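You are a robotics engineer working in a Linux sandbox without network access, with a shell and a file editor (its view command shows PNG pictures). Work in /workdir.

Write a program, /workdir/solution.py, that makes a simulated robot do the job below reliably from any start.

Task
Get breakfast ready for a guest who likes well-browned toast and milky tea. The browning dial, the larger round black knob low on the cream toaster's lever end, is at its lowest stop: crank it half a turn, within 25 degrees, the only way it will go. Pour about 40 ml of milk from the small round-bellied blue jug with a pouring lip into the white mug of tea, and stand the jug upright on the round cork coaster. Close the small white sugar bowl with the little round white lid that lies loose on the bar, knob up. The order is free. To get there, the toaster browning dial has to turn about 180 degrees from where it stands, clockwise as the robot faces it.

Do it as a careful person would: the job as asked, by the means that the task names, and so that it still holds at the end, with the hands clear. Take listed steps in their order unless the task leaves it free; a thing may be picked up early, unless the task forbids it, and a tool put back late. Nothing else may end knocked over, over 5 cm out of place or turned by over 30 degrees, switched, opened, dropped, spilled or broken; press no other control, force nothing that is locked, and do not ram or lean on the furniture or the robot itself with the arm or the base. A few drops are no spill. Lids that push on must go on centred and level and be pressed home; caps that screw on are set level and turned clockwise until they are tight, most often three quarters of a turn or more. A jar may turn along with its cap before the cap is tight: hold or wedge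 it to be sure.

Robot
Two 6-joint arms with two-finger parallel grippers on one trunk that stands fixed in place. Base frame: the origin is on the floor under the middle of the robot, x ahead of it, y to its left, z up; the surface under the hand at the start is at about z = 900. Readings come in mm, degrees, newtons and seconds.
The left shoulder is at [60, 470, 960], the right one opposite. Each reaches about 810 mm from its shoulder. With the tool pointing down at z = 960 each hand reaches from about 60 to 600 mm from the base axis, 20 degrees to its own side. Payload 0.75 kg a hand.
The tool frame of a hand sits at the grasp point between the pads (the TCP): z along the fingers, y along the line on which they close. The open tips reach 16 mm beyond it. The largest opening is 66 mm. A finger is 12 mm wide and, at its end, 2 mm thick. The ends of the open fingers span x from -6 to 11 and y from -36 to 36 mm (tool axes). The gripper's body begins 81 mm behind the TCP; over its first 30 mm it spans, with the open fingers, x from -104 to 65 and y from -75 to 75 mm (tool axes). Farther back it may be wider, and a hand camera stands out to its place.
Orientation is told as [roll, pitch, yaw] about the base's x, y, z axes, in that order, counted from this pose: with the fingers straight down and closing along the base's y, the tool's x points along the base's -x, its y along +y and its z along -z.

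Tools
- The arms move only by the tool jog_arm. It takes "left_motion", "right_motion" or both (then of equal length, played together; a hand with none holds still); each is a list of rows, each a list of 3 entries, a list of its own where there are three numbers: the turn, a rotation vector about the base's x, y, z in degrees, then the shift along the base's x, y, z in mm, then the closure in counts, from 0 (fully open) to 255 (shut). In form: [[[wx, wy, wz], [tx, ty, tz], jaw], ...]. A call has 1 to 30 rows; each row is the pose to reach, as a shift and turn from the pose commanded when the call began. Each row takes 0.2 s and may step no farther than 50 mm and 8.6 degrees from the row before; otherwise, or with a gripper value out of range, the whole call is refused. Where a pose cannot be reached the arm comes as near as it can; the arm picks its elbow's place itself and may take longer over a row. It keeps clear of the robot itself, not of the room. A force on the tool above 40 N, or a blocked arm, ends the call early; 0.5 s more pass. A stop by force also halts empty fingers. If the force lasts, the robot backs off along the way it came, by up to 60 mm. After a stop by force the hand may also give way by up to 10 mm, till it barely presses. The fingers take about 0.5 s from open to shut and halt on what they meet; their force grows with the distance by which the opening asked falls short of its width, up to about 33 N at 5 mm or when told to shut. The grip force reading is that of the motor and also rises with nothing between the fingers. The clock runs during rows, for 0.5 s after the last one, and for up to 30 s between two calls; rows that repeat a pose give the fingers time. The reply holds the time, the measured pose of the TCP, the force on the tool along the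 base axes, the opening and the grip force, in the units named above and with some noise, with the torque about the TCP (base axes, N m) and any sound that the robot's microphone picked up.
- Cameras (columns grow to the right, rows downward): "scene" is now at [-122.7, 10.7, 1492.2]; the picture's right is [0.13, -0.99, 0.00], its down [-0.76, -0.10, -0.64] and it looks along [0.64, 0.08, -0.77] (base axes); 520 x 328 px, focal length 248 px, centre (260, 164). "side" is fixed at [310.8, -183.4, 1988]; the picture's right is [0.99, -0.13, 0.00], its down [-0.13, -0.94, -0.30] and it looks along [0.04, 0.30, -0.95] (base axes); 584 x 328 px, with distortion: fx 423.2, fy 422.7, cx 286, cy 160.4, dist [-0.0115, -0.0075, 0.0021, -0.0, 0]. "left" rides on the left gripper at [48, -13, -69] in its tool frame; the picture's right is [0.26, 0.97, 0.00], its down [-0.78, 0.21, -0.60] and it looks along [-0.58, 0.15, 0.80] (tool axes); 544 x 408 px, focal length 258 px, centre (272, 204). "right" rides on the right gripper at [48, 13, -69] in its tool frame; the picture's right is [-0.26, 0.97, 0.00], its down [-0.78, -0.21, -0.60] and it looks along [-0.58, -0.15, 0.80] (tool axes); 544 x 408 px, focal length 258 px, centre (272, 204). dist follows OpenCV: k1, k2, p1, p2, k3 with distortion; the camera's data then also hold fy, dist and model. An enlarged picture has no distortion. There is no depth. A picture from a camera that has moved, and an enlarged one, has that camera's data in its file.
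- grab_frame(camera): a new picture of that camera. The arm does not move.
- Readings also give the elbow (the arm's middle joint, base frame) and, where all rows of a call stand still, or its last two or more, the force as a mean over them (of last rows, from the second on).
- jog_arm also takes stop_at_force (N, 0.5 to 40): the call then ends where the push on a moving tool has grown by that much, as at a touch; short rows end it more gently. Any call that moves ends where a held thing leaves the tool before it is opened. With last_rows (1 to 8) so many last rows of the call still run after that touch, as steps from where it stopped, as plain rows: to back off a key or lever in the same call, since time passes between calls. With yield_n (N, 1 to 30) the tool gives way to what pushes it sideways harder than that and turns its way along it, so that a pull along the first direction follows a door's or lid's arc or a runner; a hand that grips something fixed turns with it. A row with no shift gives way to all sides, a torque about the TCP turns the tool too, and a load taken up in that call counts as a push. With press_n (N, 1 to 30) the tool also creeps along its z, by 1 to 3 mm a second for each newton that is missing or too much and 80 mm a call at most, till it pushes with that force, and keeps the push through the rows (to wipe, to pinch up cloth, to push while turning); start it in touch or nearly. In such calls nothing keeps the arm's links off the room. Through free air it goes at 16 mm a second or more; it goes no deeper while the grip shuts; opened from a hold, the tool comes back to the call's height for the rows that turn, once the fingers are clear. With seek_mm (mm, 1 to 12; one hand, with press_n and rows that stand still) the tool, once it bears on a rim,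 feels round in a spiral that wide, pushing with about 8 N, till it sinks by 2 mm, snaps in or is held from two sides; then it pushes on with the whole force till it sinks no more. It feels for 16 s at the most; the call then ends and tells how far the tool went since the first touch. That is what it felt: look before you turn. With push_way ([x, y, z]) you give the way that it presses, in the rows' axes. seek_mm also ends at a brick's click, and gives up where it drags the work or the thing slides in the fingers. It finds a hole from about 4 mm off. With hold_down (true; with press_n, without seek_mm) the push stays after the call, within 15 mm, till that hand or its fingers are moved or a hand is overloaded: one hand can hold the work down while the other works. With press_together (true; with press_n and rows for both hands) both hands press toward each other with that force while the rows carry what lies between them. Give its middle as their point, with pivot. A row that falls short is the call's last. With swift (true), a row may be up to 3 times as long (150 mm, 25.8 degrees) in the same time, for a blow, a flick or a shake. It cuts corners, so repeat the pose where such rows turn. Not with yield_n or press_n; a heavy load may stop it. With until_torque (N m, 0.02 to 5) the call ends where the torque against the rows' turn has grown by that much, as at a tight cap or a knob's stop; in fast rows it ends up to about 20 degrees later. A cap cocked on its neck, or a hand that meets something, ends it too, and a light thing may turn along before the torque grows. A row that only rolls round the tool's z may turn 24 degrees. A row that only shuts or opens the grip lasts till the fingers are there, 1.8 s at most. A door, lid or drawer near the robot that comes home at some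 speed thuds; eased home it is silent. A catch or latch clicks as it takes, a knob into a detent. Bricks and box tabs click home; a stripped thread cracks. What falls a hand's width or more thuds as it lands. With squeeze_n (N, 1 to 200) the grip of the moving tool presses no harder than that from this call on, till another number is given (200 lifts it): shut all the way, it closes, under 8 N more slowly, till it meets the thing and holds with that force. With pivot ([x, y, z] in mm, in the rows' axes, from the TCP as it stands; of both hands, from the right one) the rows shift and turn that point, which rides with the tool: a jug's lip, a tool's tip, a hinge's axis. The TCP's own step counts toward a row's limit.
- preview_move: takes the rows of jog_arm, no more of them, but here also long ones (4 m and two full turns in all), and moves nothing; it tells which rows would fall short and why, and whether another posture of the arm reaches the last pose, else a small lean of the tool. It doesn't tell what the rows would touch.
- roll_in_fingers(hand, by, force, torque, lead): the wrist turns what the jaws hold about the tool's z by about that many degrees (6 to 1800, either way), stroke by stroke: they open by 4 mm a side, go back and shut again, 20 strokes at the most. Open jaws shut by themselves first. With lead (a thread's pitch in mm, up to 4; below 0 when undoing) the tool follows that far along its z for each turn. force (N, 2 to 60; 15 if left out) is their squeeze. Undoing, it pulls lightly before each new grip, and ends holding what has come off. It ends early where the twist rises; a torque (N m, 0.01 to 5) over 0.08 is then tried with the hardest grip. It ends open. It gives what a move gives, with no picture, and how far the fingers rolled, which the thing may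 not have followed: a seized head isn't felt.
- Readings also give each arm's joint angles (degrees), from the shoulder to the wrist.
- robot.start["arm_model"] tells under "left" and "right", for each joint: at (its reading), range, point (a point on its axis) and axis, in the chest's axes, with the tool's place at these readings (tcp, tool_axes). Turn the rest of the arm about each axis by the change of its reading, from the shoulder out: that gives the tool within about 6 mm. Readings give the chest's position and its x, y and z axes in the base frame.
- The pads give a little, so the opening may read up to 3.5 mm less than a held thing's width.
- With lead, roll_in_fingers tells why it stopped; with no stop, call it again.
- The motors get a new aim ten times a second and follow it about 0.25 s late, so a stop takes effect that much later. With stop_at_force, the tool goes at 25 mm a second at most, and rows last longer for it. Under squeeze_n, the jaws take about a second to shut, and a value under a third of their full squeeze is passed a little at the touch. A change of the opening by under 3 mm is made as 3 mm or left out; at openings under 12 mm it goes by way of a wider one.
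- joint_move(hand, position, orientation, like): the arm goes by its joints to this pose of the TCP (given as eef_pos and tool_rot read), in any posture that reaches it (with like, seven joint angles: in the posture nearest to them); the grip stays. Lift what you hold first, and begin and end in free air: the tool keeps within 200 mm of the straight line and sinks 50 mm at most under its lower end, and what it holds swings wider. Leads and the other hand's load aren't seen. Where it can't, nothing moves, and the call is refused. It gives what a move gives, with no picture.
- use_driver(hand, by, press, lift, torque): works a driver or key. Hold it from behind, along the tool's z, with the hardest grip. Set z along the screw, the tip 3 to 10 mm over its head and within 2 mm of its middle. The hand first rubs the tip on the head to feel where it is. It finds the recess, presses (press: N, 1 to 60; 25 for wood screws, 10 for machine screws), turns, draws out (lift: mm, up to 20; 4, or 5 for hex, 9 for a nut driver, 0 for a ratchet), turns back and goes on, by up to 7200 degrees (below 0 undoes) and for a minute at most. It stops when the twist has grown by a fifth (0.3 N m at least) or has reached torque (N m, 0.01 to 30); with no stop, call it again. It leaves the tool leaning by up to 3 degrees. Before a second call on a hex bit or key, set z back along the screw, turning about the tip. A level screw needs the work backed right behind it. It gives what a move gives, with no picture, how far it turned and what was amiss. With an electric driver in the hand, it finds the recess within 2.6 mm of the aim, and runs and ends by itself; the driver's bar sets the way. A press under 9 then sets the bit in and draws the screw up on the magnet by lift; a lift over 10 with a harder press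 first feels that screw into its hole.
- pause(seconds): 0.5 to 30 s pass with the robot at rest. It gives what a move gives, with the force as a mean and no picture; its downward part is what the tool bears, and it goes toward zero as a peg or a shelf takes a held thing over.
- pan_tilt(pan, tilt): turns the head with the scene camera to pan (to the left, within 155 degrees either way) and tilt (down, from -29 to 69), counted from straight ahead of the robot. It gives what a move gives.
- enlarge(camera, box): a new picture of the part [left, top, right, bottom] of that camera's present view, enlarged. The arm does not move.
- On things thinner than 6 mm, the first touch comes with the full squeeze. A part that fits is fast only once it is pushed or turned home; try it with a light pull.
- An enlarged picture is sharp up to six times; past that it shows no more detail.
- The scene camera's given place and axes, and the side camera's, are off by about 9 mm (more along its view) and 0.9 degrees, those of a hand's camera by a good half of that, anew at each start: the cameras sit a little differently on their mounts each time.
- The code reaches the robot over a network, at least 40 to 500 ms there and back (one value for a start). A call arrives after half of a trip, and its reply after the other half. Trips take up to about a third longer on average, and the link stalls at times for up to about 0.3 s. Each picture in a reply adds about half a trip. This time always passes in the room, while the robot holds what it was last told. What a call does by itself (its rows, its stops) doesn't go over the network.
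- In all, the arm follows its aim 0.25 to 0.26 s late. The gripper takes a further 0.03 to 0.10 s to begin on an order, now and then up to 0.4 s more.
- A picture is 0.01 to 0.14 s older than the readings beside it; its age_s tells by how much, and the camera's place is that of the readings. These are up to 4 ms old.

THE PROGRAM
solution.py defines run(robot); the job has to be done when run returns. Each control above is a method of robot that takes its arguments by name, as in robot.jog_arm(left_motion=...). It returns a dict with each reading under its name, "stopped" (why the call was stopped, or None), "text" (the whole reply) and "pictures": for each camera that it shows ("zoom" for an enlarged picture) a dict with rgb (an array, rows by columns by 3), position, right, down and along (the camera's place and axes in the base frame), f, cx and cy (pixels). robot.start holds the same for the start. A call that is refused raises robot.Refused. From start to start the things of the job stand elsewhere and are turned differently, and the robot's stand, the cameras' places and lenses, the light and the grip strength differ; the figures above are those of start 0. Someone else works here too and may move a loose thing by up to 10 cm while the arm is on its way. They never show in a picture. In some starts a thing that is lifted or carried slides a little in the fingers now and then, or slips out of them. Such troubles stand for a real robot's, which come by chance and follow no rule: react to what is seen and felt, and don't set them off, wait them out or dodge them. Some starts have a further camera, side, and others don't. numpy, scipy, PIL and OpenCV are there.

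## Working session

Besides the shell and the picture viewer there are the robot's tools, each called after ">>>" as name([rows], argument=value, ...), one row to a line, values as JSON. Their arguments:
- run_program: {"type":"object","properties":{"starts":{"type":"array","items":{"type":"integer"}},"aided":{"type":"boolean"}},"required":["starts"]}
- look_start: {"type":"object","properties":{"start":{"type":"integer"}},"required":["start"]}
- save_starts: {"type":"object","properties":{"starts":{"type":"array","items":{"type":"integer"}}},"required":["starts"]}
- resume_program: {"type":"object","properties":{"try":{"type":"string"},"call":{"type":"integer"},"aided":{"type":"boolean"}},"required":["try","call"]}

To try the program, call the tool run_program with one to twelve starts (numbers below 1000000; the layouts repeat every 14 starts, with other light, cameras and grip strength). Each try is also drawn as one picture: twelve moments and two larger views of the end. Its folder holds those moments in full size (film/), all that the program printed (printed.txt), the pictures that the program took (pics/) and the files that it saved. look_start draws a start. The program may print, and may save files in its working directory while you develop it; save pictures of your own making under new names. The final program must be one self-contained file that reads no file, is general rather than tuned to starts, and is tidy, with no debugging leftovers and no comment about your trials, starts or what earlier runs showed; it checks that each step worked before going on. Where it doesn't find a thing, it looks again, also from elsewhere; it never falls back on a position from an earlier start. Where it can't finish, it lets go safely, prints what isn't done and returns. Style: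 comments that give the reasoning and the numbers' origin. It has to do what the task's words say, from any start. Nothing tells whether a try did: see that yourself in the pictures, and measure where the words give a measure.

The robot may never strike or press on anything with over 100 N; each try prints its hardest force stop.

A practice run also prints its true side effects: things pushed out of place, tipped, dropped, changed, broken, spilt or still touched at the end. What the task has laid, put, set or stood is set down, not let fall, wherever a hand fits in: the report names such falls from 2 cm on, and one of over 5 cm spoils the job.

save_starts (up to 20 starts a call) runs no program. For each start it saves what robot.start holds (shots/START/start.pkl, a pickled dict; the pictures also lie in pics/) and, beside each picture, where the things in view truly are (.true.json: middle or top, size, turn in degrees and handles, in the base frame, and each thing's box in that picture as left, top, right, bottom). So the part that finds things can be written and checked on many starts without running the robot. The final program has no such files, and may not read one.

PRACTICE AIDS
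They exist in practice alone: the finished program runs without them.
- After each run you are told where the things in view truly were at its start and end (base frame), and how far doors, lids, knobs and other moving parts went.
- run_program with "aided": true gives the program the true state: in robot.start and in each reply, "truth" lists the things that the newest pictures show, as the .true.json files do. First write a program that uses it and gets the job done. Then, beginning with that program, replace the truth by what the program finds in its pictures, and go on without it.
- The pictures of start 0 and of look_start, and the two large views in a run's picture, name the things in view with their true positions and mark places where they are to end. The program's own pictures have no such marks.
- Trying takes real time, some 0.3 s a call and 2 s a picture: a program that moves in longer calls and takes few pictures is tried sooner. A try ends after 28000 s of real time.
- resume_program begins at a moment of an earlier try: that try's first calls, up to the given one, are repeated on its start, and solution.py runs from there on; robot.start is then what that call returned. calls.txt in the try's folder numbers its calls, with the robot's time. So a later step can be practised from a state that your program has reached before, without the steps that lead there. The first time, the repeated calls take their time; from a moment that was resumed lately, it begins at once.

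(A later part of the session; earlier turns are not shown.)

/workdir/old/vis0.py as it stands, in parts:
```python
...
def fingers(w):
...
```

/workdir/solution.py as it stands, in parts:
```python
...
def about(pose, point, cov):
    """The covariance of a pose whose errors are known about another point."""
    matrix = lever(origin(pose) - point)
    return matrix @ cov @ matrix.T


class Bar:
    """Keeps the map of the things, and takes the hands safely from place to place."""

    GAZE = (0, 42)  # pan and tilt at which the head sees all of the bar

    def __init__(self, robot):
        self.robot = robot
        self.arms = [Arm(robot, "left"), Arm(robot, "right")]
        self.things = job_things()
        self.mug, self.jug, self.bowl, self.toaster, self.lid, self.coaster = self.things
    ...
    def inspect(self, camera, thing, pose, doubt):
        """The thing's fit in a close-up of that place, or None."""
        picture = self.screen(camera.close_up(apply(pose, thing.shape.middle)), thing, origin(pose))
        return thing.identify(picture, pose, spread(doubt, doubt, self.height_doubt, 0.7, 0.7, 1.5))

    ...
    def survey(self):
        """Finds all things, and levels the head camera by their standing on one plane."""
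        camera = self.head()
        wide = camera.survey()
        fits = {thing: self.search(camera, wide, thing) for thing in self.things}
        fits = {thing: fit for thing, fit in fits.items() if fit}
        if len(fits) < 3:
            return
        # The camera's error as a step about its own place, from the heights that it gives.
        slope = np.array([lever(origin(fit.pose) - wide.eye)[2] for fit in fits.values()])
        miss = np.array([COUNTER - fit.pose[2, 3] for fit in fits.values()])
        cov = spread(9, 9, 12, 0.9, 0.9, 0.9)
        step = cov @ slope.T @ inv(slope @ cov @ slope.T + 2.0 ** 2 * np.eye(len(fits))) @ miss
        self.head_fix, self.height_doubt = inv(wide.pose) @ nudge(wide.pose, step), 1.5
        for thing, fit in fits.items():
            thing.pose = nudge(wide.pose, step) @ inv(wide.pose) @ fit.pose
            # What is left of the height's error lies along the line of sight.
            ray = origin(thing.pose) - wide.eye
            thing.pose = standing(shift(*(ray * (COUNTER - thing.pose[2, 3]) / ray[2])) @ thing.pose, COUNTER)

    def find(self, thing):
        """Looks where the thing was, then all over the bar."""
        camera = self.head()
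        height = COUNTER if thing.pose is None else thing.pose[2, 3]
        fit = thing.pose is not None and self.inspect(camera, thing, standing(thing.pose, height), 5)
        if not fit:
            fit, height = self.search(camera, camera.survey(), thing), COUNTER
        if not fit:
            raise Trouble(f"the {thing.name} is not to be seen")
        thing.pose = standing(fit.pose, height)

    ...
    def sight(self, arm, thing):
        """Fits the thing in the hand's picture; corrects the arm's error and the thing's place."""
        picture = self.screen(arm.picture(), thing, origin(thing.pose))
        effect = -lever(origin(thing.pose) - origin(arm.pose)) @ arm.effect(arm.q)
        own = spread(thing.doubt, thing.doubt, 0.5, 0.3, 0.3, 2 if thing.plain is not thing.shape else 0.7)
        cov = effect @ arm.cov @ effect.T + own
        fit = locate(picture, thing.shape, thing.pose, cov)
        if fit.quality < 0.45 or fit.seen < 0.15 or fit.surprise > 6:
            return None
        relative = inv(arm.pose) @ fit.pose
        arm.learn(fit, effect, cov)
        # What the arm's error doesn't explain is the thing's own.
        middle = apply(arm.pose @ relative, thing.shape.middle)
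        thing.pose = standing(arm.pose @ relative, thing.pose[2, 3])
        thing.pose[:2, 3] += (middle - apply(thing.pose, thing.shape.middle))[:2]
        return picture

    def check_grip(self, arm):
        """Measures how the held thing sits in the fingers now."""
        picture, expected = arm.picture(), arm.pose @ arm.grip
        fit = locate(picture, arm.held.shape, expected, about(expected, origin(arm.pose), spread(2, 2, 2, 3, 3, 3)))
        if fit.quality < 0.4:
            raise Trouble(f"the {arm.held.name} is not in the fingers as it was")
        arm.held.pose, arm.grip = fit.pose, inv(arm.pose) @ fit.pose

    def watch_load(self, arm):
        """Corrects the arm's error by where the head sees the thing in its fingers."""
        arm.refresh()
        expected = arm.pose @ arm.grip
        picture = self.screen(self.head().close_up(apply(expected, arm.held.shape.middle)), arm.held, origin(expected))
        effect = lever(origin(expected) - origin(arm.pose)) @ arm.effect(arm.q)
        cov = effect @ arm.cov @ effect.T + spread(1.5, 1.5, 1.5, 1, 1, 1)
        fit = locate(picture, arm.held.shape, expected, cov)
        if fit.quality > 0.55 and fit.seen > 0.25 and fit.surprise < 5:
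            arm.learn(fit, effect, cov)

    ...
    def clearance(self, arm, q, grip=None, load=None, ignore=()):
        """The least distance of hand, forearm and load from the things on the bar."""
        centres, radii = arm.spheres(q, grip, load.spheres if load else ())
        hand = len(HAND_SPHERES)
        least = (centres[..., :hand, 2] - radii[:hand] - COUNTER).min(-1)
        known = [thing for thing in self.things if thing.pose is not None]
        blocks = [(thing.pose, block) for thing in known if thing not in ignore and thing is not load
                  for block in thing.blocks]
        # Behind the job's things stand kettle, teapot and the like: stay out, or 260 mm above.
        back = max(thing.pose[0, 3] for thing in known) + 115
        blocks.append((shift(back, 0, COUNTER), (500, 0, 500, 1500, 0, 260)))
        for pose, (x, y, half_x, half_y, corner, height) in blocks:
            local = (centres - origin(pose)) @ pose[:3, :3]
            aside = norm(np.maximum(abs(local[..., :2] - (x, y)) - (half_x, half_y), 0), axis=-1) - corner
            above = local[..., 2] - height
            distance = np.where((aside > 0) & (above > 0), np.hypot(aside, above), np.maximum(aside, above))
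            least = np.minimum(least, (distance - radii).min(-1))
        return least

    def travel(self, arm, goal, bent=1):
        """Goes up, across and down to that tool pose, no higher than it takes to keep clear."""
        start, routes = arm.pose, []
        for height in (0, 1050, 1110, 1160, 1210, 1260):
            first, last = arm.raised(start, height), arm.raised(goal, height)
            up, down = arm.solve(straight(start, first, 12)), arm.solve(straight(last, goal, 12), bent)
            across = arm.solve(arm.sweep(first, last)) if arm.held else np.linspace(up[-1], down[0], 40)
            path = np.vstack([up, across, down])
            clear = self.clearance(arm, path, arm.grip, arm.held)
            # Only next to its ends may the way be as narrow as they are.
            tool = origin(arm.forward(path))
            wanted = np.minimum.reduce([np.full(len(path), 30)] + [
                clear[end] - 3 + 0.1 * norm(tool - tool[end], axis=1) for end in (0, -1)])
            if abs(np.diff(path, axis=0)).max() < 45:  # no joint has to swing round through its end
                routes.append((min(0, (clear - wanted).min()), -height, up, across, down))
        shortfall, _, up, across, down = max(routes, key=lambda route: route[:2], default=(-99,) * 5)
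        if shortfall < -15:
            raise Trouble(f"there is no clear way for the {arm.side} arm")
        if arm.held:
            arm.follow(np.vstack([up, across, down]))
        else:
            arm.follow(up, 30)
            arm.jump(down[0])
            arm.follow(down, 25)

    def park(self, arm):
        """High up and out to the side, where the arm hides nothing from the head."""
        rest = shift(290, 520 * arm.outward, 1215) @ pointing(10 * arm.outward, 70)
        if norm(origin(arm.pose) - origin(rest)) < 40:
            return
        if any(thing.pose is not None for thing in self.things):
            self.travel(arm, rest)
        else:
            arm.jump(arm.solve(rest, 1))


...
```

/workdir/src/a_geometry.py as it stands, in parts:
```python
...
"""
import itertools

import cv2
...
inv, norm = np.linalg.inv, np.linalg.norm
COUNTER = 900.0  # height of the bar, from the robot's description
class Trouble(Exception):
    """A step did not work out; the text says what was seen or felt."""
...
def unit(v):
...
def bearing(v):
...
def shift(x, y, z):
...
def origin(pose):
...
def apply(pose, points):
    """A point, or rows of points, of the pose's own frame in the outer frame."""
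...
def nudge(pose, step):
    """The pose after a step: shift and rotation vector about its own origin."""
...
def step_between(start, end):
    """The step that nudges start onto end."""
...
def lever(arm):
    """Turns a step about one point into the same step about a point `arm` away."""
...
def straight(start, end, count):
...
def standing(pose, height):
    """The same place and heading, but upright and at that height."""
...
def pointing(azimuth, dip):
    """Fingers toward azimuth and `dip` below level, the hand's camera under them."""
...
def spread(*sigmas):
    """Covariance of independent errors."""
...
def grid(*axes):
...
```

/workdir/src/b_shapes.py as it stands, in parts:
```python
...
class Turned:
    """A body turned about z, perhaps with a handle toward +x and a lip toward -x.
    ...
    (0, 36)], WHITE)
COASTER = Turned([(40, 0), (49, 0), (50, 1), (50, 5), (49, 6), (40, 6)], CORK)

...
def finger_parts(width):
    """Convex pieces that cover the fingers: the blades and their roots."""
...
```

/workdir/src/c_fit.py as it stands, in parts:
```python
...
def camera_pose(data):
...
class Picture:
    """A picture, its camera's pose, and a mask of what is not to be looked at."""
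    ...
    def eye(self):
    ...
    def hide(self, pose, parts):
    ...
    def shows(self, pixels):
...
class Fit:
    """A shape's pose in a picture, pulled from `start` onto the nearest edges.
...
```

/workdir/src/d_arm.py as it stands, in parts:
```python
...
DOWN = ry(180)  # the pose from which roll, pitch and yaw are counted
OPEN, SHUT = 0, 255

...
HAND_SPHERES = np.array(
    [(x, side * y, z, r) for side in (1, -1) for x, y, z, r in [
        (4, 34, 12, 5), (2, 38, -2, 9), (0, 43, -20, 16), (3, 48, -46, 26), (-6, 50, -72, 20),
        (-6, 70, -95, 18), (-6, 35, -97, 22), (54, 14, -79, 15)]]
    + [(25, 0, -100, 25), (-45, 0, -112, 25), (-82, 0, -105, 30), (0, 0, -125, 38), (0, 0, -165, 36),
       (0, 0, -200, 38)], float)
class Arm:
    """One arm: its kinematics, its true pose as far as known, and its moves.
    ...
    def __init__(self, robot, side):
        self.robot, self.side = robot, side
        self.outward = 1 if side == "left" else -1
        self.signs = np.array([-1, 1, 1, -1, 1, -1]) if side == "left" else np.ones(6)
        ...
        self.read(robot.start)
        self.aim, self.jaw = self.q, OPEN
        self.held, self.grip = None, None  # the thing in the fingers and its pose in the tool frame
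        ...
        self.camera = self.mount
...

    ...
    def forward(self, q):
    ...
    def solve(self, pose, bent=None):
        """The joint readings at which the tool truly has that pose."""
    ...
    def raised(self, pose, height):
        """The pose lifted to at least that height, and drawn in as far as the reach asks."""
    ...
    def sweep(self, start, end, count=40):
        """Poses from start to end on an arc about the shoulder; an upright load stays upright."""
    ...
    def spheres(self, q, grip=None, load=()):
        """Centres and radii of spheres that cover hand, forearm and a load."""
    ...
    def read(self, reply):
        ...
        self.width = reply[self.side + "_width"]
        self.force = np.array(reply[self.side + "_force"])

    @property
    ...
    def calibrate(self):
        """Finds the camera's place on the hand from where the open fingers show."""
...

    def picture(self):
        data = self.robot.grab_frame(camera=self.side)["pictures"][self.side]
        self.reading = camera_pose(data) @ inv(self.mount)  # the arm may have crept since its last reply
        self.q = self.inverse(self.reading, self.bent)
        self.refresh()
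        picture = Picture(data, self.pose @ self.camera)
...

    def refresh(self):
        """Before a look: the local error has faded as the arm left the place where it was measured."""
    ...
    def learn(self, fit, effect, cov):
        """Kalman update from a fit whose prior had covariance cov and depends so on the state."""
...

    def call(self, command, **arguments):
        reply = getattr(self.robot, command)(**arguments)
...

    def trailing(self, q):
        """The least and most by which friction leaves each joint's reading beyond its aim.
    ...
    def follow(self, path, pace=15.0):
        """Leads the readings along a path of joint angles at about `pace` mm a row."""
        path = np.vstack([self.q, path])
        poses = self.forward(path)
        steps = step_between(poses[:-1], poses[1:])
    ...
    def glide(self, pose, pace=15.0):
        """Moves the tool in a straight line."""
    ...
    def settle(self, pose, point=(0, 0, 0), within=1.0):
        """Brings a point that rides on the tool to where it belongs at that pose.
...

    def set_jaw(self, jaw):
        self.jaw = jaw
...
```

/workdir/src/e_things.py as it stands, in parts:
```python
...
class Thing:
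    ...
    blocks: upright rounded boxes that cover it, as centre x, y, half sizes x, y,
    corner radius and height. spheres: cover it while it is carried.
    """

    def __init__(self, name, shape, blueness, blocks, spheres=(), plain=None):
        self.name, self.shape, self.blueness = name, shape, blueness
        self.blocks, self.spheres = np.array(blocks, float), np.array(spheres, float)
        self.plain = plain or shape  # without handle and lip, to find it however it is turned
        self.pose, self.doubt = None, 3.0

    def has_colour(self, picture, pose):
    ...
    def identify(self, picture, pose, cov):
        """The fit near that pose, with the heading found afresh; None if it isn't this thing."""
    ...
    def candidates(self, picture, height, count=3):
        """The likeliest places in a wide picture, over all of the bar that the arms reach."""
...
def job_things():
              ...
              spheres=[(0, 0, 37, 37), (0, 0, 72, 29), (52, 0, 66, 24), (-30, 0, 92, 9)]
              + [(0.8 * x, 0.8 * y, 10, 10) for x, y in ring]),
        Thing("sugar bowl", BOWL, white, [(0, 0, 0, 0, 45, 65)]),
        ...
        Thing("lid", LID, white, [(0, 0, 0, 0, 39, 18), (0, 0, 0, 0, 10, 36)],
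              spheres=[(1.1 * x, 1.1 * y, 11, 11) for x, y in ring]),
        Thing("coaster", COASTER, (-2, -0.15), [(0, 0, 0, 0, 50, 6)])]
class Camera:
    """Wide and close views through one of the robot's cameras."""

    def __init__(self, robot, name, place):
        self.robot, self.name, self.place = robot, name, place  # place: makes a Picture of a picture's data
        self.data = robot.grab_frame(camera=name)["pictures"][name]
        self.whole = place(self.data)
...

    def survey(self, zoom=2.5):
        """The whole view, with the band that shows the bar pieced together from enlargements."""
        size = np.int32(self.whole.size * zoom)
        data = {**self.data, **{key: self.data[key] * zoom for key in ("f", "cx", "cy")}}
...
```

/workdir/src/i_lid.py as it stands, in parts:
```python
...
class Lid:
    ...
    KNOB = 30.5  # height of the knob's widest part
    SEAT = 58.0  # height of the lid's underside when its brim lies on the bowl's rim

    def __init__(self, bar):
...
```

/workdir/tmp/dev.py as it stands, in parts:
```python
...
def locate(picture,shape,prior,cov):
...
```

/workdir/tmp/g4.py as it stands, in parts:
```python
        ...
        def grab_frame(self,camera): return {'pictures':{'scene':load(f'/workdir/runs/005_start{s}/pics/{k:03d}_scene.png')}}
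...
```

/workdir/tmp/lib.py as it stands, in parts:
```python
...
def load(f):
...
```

View /workdir/tmp/m.png

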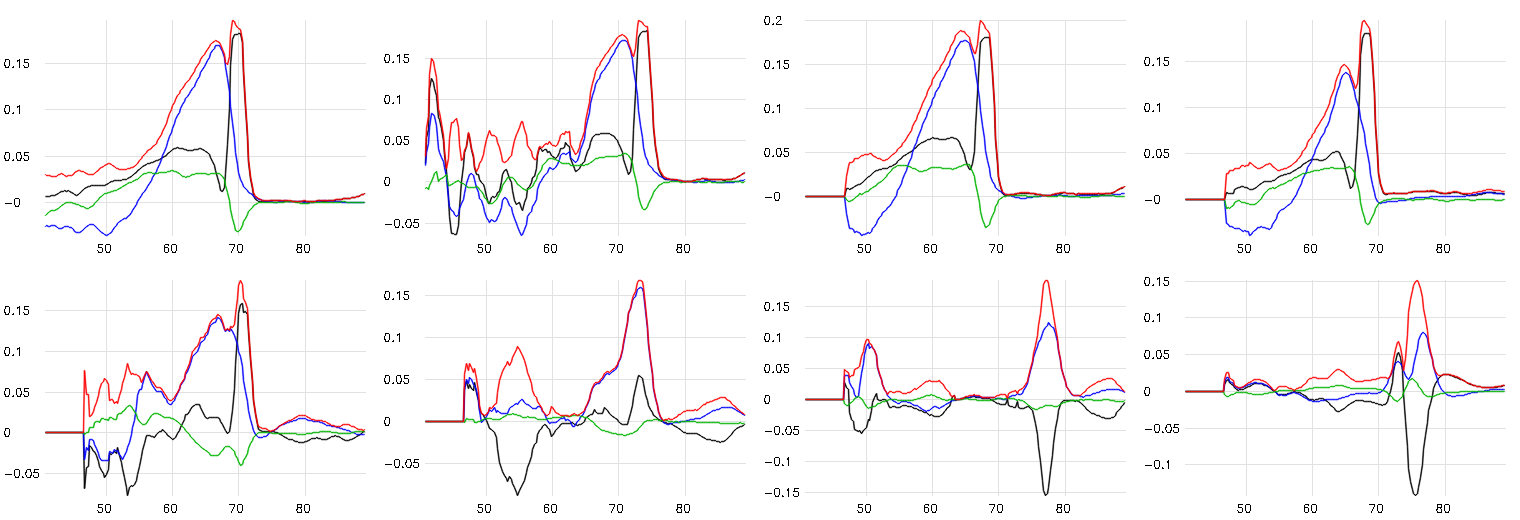

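View /workdir/tmp/m.jpg

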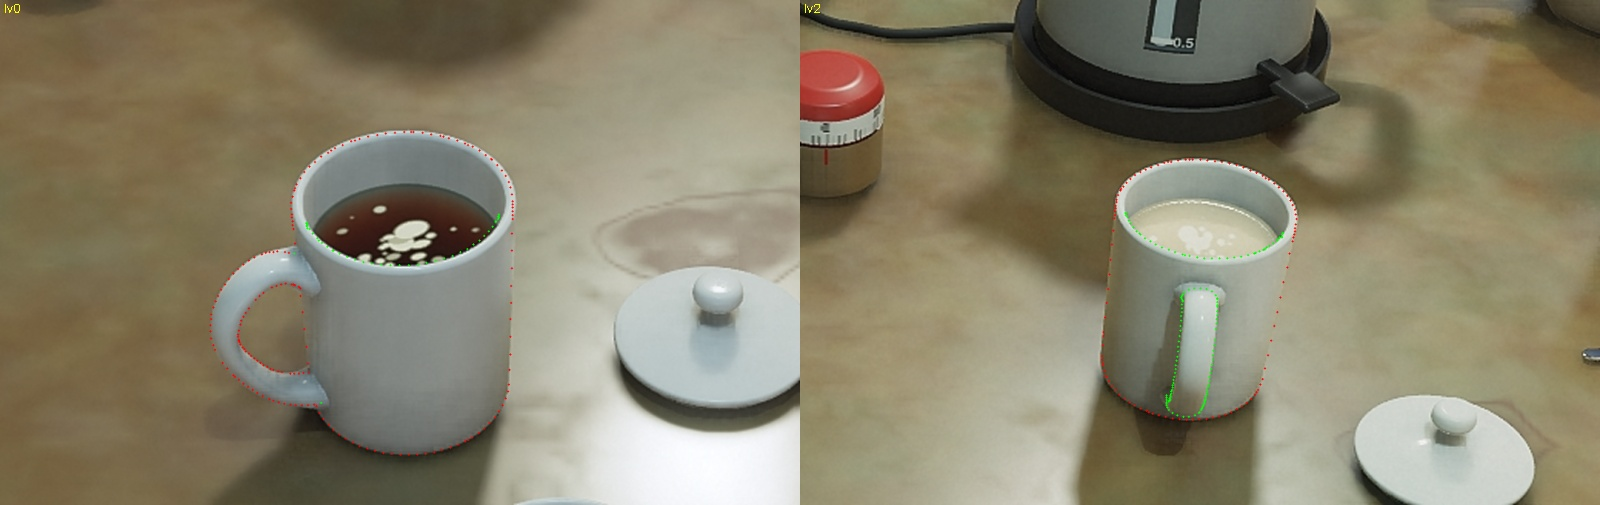

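```bash
cd /workdir && cp -r src old/src_010 && python3 - <<'E'
s=open('src/a_geometry.py').read()
s=s.replace("import itertools\n","from contextlib import suppress\nfrom functools import cached_property\n")
open('src/a_geometry.py','w').write(s)

s=open('src/d_arm.py').read()
s=s.replace("OPEN, SHUT = 0, 255","OPEN, AJAR, SHUT = 0, 100, 255  # jaw counts; ajar is 40 mm")
a=s.index("    def call("); b=s.index("    def trailing(")
s=s[:a]+'''    def call(self, command, aim, **arguments):
        try:
            reply = getattr(self.robot, command)(**arguments)
        except self.robot.Refused as refusal:
            raise Trouble(f"a move of the {self.side} arm was refused: {refusal}") from refusal
        self.read(reply)
        self.aim, self.stopped = (self.q, True) if reply["stopped"] else (aim, False)
        if self.stopped:
            raise Trouble(f"the {self.side} arm was stopped: {reply['stopped']}")

    def jump(self, q):
        """Goes by the joints, for long ways with an empty hand."""
        pose = self.forward(q)
        angles = Rotation.from_matrix((pose @ DOWN)[:3, :3]).as_euler("xyz", degrees=True)
        self.call("joint_move", q, hand=self.side, position=origin(pose).tolist(), orientation=angles.tolist(),
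                  like=np.insert(q * self.signs, 2, 0).tolist())

    def send(self, aims):
        for first in range(0, len(aims), 30):
            batch = np.array(aims[first:first + 30])
            steps = step_between(self.forward(self.aim), self.forward(batch))
            rows = [[step[3:].tolist(), step[:3].tolist(), int(self.jaw)] for step in steps]
            self.call("jog_arm", batch[-1], **{self.side + "_motion": rows})

'''+s[b:]
s=s.replace("self.aim, self.jaw = self.q, OPEN","self.aim, self.jaw, self.stopped = self.q, OPEN, False")
s=s.replace('''        self.force = np.array(reply[self.side + "_force"])\n''','')
s=s.replace('''        path = np.vstack([self.q, path])
        poses''','''        if self.stopped:  # rows count from the aim, which is unknown after a stop: set a new one
            self.jump(self.q - np.mean(self.trailing(self.q), 0))
        path = np.vstack([self.q, path])
        poses''')
a=s.index("    def set_jaw(")
s=s[:a]+'''    def touch_down(self, pose):
        """Lowers the load to that tool pose, and on until something holds the tool up.

        The arm gives about 1 mm per newton, so this presses only lightly.
        """
        for depth in (5, 10, 15, 20):
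            self.glide(shift(0, 0, -depth) @ pose, 4)
            if self.pose[2, 3] > pose[2, 3] - depth + 3:
                break
        self.send([self.q - np.clip(self.q - self.aim, *self.trailing(self.q))])  # stops pressing

    def set_jaw(self, jaw):
        self.jaw = jaw
        self.send([self.aim] * 3)

    def back_off(self, distance=70):
        """Back and up at 38 degrees, which clears handles, rims and the toaster's lever."""
        way = pointing(bearing(self.pose[:3, 2]), 38)[:3, 2]
        self.glide(self.raised(shift(*(-distance * way)) @ self.pose, 0), 10)


'''
open('src/d_arm.py','w').write(s)

s=open('src/e_things.py').read()
s=s.replace('''spheres=(), plain=None):
        self.name, self.shape, self.blueness = name, shape, blueness''','''spheres=(), mass=0, plain=None):
        self.name, self.shape, self.blueness, self.mass = name, shape, blueness, mass''')
s=s.replace("corner radius and height. spheres: cover it while it is carried.","corner radius and height. spheres: cover it while it is carried. mass: about, in kg.")
s=s.replace("        self.pose, self.doubt = None, 3.0\n","        self.pose, self.seen = None, False\n        self.doubt = np.array([3, 3, 0.5, 0.3, 0.3, 2 if plain else 0.7])  # of its pose on the map\n")
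s=s.replace("+ [(0.8 * x, 0.8 * y, 10, 10) for x, y in ring]),","+ [(0.8 * x, 0.8 * y, 10, 10) for x, y in ring], mass=0.3),")
s=s.replace("spheres=[(1.1 * x, 1.1 * y, 11, 11) for x, y in ring]),","spheres=[(1.1 * x, 1.1 * y, 11, 11) for x, y in ring], mass=0.05),")
s=s.replace('''    def __init__(self, robot, name, place):
        self.robot, self.name, self.place = robot, name, place  # place: makes a Picture of a picture's data
''','''    def __init__(self, robot, name, place, doubt):
        """place makes a Picture of a picture's data; doubt is that of a thing's height and lean in it."""
        self.robot, self.name, self.place, self.doubt = robot, name, place, doubt
''')
s=s.replace('''    def survey(self, zoom=2.5):
        """The whole view, with the band that shows the bar pieced together from enlargements."""
''','''    @cached_property
    def wide(self):
        """The whole view, with the band that shows the bar pieced together from enlargements."""
        if self.whole.eye[2] < COUNTER + 450:  # from this near, the plain view is fine enough
            return self.whole
        zoom = 2.5
''')
open('src/e_things.py','w').write(s)
E
cat > src/f_bar.py <<'E'
# ------------------------------------------------ the bar: map and ways across

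def about(pose, point, cov):
    """The covariance of a pose whose errors are known about another point."""
    matrix = lever(origin(pose) - point)
    return matrix @ cov @ matrix.T


def apart(one, other):
    return norm((origin(one) - origin(other))[..., :2], axis=-1)


def grounded(pose, eye, height):
    """A fit is least sure along the line of sight: slides it along that line to a known height."""
    ray = origin(pose) - eye
    return standing(shift(*(ray * (height - pose[2, 3]) / ray[2])) @ pose, height)


class Bar:
    """Keeps the map of the things, and takes the hands safely from place to place."""

    GAZES = [(0, 42), (20, 38), (-20, 46)]  # pans and tilts; the first shows all of the bar

    def __init__(self, robot):
        self.robot = robot
        self.arms = [Arm(robot, "left"), Arm(robot, "right")]
        self.things = job_things()
        self.mug, self.jug, self.bowl, self.toaster, self.lid, self.coaster = self.things
        self.head_fix, self.head_doubt = np.eye(4), (12, 0.9)  # as the robot's description gives it
        self.taken_from = None  # where the thing in the fingers stood

    def begin(self):
        for arm in self.arms:
            calibrated = arm.calibrate()
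            self.park(arm)
            if not calibrated:  # the fingers now have another background
                arm.calibrate()
        for pan, tilt in self.GAZES:
            self.robot.pan_tilt(pan=pan, tilt=tilt)
            if self.survey():
                break

    # Looking with the head

    def head_picture(self, data):
        picture = Picture(data, camera_pose(data) @ self.head_fix)
        corners = grid(*[(-0.8, 0.8)] * 3)
        for arm in self.arms:
            centres, radii = arm.spheres(arm.q)
            rest = (6, 7, *range(14, len(radii)))  # the fingers' own shape is finer than their spheres
            picture.hide(np.eye(4), [centres[i] + radii[i] * corners for i in rest])
            picture.hide(arm.pose, finger_parts(arm.width))
            if arm.held:
                arm.held.pose = arm.pose @ arm.grip
        return picture

    def head(self):
        return Camera(self.robot, "scene", self.head_picture, self.head_doubt)

    def screen(self, picture, thing, pose):
        """Masks the things that are held, stand on this one, or between it and the camera."""
        for other in (self.mug, self.jug, self.bowl, self.lid):
            if other is not thing and other.pose is not None:
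                nearer = apart(other.pose, picture.pose) < apart(pose, picture.pose) - 30
                on_top = apart(other.pose, pose) < 60 and other.pose[2, 3] > pose[2, 3] + 3
                if nearer or on_top or any(arm.held is other for arm in self.arms):
                    picture.hide(other.pose, other.shape.parts)
        return picture

    def close_up(self, camera, thing, pose):
        return self.screen(camera.close_up(apply(pose, thing.shape.middle)), thing, pose)

    def inspect(self, camera, thing, pose):
        """The thing's fit in a close-up of that place, or None."""
        height, tilt = camera.doubt
        cov = spread(max(6, height), max(6, height), height, tilt, tilt, 1.5)
        return thing.identify(self.close_up(camera, thing, pose), pose, cov)

    def search(self, camera, thing):
        fits = []
        for pose in thing.candidates(camera.wide, COUNTER):
            fits += filter(None, [self.inspect(camera, thing, pose)])
            if fits and fits[-1].quality > 0.75:  # other things' outlines match far less
                break
        return max(fits, key=Fit.merit, default=None)

    def survey(self):
        """Finds all things, and levels the head camera by their standing on one plane."""
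        camera = self.head()
        fits = {thing: fit for thing in self.things if (fit := self.search(camera, thing))}
        if len(fits) < 3:
            return False
        # The camera's error as a step about its own place, from the heights that it gives.
        given = camera.whole.pose
        slope = np.array([lever(origin(fit.pose) - origin(given))[2] for fit in fits.values()])
        miss = np.array([COUNTER - fit.pose[2, 3] for fit in fits.values()])
        cov = spread(9, 9, 12, 0.9, 0.9, 0.9)
        level = nudge(given, cov @ slope.T @ inv(slope @ cov @ slope.T + 2.0 ** 2 * np.eye(len(fits))) @ miss)
        self.head_fix, self.head_doubt = inv(given) @ level, (2.5, 0.7)
        for thing, fit in fits.items():
            thing.pose, thing.seen = grounded(level @ inv(given) @ fit.pose, origin(level), COUNTER), True
        return True

    def find(self, thing, camera):
        """Looks where the thing was, then all over the bar; tells whether it was seen."""
        fit = thing.pose is not None and self.inspect(camera, thing, standing(thing.pose, thing.pose[2, 3]))
        fit = fit or self.search(camera, thing)
        thing.seen = bool(fit)
        if fit:
            height = COUNTER
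            for upper, lower, rise in ((self.jug, self.coaster, COASTER.height), (self.lid, self.bowl, SEAT)):
                if thing is upper and lower.pose is not None and apart(fit.pose, lower.pose) < 45:
                    height += rise
            thing.pose = grounded(fit.pose, camera.whole.eye, height)
        return thing.seen

    def update(self):
        """Someone may have moved any of the things."""
        camera = self.head()
        for thing in self.things:
            self.find(thing, camera)

    def other_views(self):
        for pan, tilt in self.GAZES[1:] + self.GAZES[:1]:
            self.robot.pan_tilt(pan=pan, tilt=tilt)
            yield self.head()
        for arm in self.arms:  # from above, nothing hides behind another thing
            self.travel(arm, shift(400, 200 * arm.outward, 1180) @ pointing(-20 * arm.outward, 95))
            yield Camera(self.robot, arm.side, arm.placed, (15, 3))
            self.park(arm)

    def need(self, *things):
        """Looks from elsewhere for those of these things that the last look has missed."""
        if not all(thing.seen for thing in things):
            for camera in self.other_views():
                if all([thing.seen or self.find(thing, camera) for thing in things]):
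                    break
            self.robot.pan_tilt(pan=self.GAZES[0][0], tilt=self.GAZES[0][1])
            for arm in self.arms:
                self.park(arm)
        for thing in things:
            if not thing.seen:
                raise Trouble(f"the {thing.name} is not to be seen")

    # Looking with a hand

    def sight(self, arm, thing, share=0.15):
        """Fits the thing in the hand's picture; corrects the arm's error and the thing's place.

        Returns the picture, placed so that it agrees with the map, or None if
        the thing isn't there or less than that share of it shows.
        """
        picture = self.screen(arm.picture(), thing, thing.pose)
        effect = -lever(origin(thing.pose) - origin(arm.pose)) @ arm.effect(arm.q)
        cov = effect @ arm.cov @ effect.T + spread(*thing.doubt)
        fit = locate(picture, thing.shape, thing.pose, cov)
        if fit.quality < 0.45 or fit.seen < share or fit.surprise > 6:
            return None
        relative = inv(arm.pose) @ fit.pose
        arm.learn(fit, effect, cov)
        # What the arm's error doesn't explain is the thing's own.
        middle = apply(arm.pose @ relative, thing.shape.middle)
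        thing.pose = standing(arm.pose @ relative, thing.pose[2, 3])
        thing.pose[:2, 3] += (middle - apply(thing.pose, thing.shape.middle))[:2]
        picture.pose = thing.pose @ inv(fit.pose) @ picture.pose
        return picture

    def expect(self, arm, thing):
        picture = self.sight(arm, thing)
        if not picture:
            raise Trouble(f"the {thing.name} is not where it was")
        return picture

    def check_grip(self, arm):
        """Measures how the held thing sits in the fingers now."""
        picture, expected = arm.picture(), arm.pose @ arm.grip
        for mm, degrees in ((2, 3), (5, 12)):
            cov = about(expected, origin(arm.pose), spread(mm, mm, mm, degrees, degrees, degrees))
            fit = locate(picture, arm.held.shape, expected, cov)
            if fit.quality > 0.5 and arm.width > 10:
                arm.held.pose, arm.grip = fit.pose, inv(arm.pose) @ fit.pose
                return
        raise Trouble(f"the {arm.held.name} is not in the fingers as it was")

    def watch_load(self, arm, camera):
        """Corrects the arm's error by where the head sees the thing in its fingers."""
        arm.refresh()
        expected = arm.pose @ arm.grip
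        effect = lever(origin(expected) - origin(arm.pose)) @ arm.effect(arm.q)
        cov = effect @ arm.cov @ effect.T + spread(1.5, 1.5, 1.5, 1, 1, 1)
        fit = locate(self.close_up(camera, arm.held, expected), arm.held.shape, expected, cov)
        if fit.quality > 0.55 and fit.seen > 0.25 and fit.surprise < 5:
            arm.learn(fit, effect, cov)

    def confirm(self, camera, thing):
        """The head's close-up of a thing that a hand may partly hide; None if too little shows."""
        picture = self.close_up(camera, thing, thing.pose)
        fit = locate(picture, thing.shape, thing.pose, spread(*thing.doubt))
        if fit.seen < 0.25:
            return None
        if fit.quality < 0.35:
            raise Trouble(f"the {thing.name} is not where it was")
        thing.pose = grounded(fit.pose, picture.eye, thing.pose[2, 3])
        picture.pose = thing.pose @ inv(fit.pose) @ picture.pose
        return picture

    # Keeping clear

    def clearance(self, arm, q, grip=None, load=None, ignore=()):
        """The least distance of hand, forearm and load from the things on the bar."""
        centres, radii = arm.spheres(q, grip, load.spheres if load else ())
        hand = len(HAND_SPHERES)
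        least = (centres[..., :hand, 2] - radii[:hand] - COUNTER).min(-1)
        known = [thing for thing in self.things if thing.pose is not None]
        blocks = [(thing.pose, block) for thing in known if thing not in ignore and thing is not load
                  for block in thing.blocks]
        # Behind the job's things stand kettle, teapot and the like: stay out, or 260 mm above.
        back = max([thing.pose[0, 3] for thing in known] + [450]) + 115
        blocks.append((shift(back, 0, COUNTER), (500, 0, 500, 1500, 0, 260)))
        for pose, (x, y, half_x, half_y, corner, height) in blocks:
            local = (centres - origin(pose)) @ pose[:3, :3]
            aside = norm(np.maximum(abs(local[..., :2] - (x, y)) - (half_x, half_y), 0), axis=-1) - corner
            above = local[..., 2] - height
            distance = np.where((aside > 0) & (above > 0), np.hypot(aside, above), np.maximum(aside, above))
            least = np.minimum(least, (distance - radii).min(-1))
        return least

    def travel(self, arm, goal, bent=1):
        """Goes up, across and down to that tool pose, no higher than it takes to keep clear."""
        start, routes = arm.pose, []
        for height in (0, 1050, 1110, 1160, 1210, 1260):
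            first, last = arm.raised(start, height), arm.raised(goal, height)
            up, down = arm.solve(straight(start, first, 12)), arm.solve(straight(last, goal, 12), bent)
            across = arm.solve(arm.sweep(first, last)) if arm.held else np.linspace(up[-1], down[0], 40)
            path = np.vstack([up, across, down])
            clear = self.clearance(arm, path, arm.grip, arm.held)
            # Only next to its ends may the way be as narrow as they are.
            tool = origin(arm.forward(path))
            wanted = np.minimum.reduce([np.full(len(path), 30)] + [
                clear[end] - 3 + 0.1 * norm(tool - tool[end], axis=1) for end in (0, -1)])
            if abs(np.diff(path, axis=0)).max() < 45:  # no joint has to swing round through its end
                routes.append((min(0, (clear - wanted).min()), -height, up, across, down))
        shortfall, _, up, across, down = max(routes, key=lambda route: route[:2], default=(-99,) * 5)
        if shortfall < -15:
            raise Trouble(f"there is no clear way for the {arm.side} arm")
        if arm.held:
            arm.follow(np.vstack([up, across, down]))
        else:
            arm.follow(up, 30)
            arm.jump(down[0])
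            arm.follow(down, 25)

    def park(self, arm):
        """High up and out to the side, where the arm hides nothing from the head."""
        rest = shift(290, 520 * arm.outward, 1215) @ pointing(10 * arm.outward, 70)
        if norm(origin(arm.pose) - origin(rest)) < 60:
            return
        if any(thing.pose is not None for thing in self.things):
            self.travel(arm, rest)
        else:
            arm.jump(arm.solve(rest, 1))

    # Taking and leaving

    def take(self, arm, thing, tool, way, widths):
        """Grips the thing at the tool pose that `tool()` gives, coming along `way`, and lifts it."""
        def short(distance):
            return shift(*(-distance * unit(way))) @ tool()

        # The first look is from far enough for the arm's whole error.
        self.travel(arm, arm.raised(shift(0, 0, 15) @ short(105), 0))
        for distance in (45, 0):
            self.expect(arm, thing)
            arm.glide(short(distance), 12)
            arm.settle(short(distance))
        self.expect(arm, thing)
        arm.settle(tool())
        arm.set_jaw(SHUT)
        if not widths[0] < arm.width < widths[1]:
            raise Trouble(f"the fingers closed to {arm.width} mm, which doesn't fit the {thing.name}")
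        arm.held, arm.grip, self.taken_from = thing, inv(arm.pose) @ thing.pose, thing.pose
        self.check_grip(arm)
        arm.glide(arm.raised(shift(0, 0, 20) @ arm.pose, 0), 8)
        self.check_grip(arm)

    def leave(self, arm, place):
        """Lowers the held thing from just above that pose, and lets go."""
        self.check_grip(arm)
        arm.settle(shift(0, 0, 12) @ place @ inv(arm.grip), origin(arm.grip))
        arm.touch_down(place @ inv(arm.grip))
        arm.held.pose, arm.held = place, None
        self.withdraw(arm)

    def withdraw(self, arm):
        if arm.jaw == SHUT:
            arm.set_jaw(AJAR if arm.width < 30 else OPEN)
        if self.clearance(arm, arm.q) < 60:
            arm.back_off()
        if arm.jaw != OPEN:
            arm.set_jaw(OPEN)
        self.park(arm)

    def let_go(self):
        """After trouble: what is still held goes back to where it stood, and the hands go clear."""
        for arm in self.arms:
            for _ in range(3):  # the way back may meet trouble of its own
                with suppress(Trouble):
                    if arm.held and arm.width < 10:
                        arm.held.pose, arm.held = standing(arm.pose @ arm.grip, COUNTER), None
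                    if arm.held:
                        self.travel(arm, shift(0, 0, 25) @ self.taken_from @ inv(arm.grip))
                        self.leave(arm, self.taken_from)
                    else:
                        self.withdraw(arm)
                    break


E
python3 - <<'E'
s=open('/workdir/src/d_arm.py').read()
s=s.replace('''    def picture(self):
        data = self.robot.grab_frame(camera=self.side)["pictures"][self.side]
''','''    def picture(self):
        return self.placed(self.robot.grab_frame(camera=self.side)["pictures"][self.side])

    def placed(self, data):
''')
open('/workdir/src/d_arm.py','w').write(s)
s=open('/workdir/src/b_shapes.py').read()
s=s.replace('''COASTER = Turned(''','''SEAT = 58.0  # height of the lid's underside when its brim lies on the bowl's rim
COASTER = Turned(''')
open('/workdir/src/b_shapes.py','w').write(s)
E
```

```text
(no output)
```

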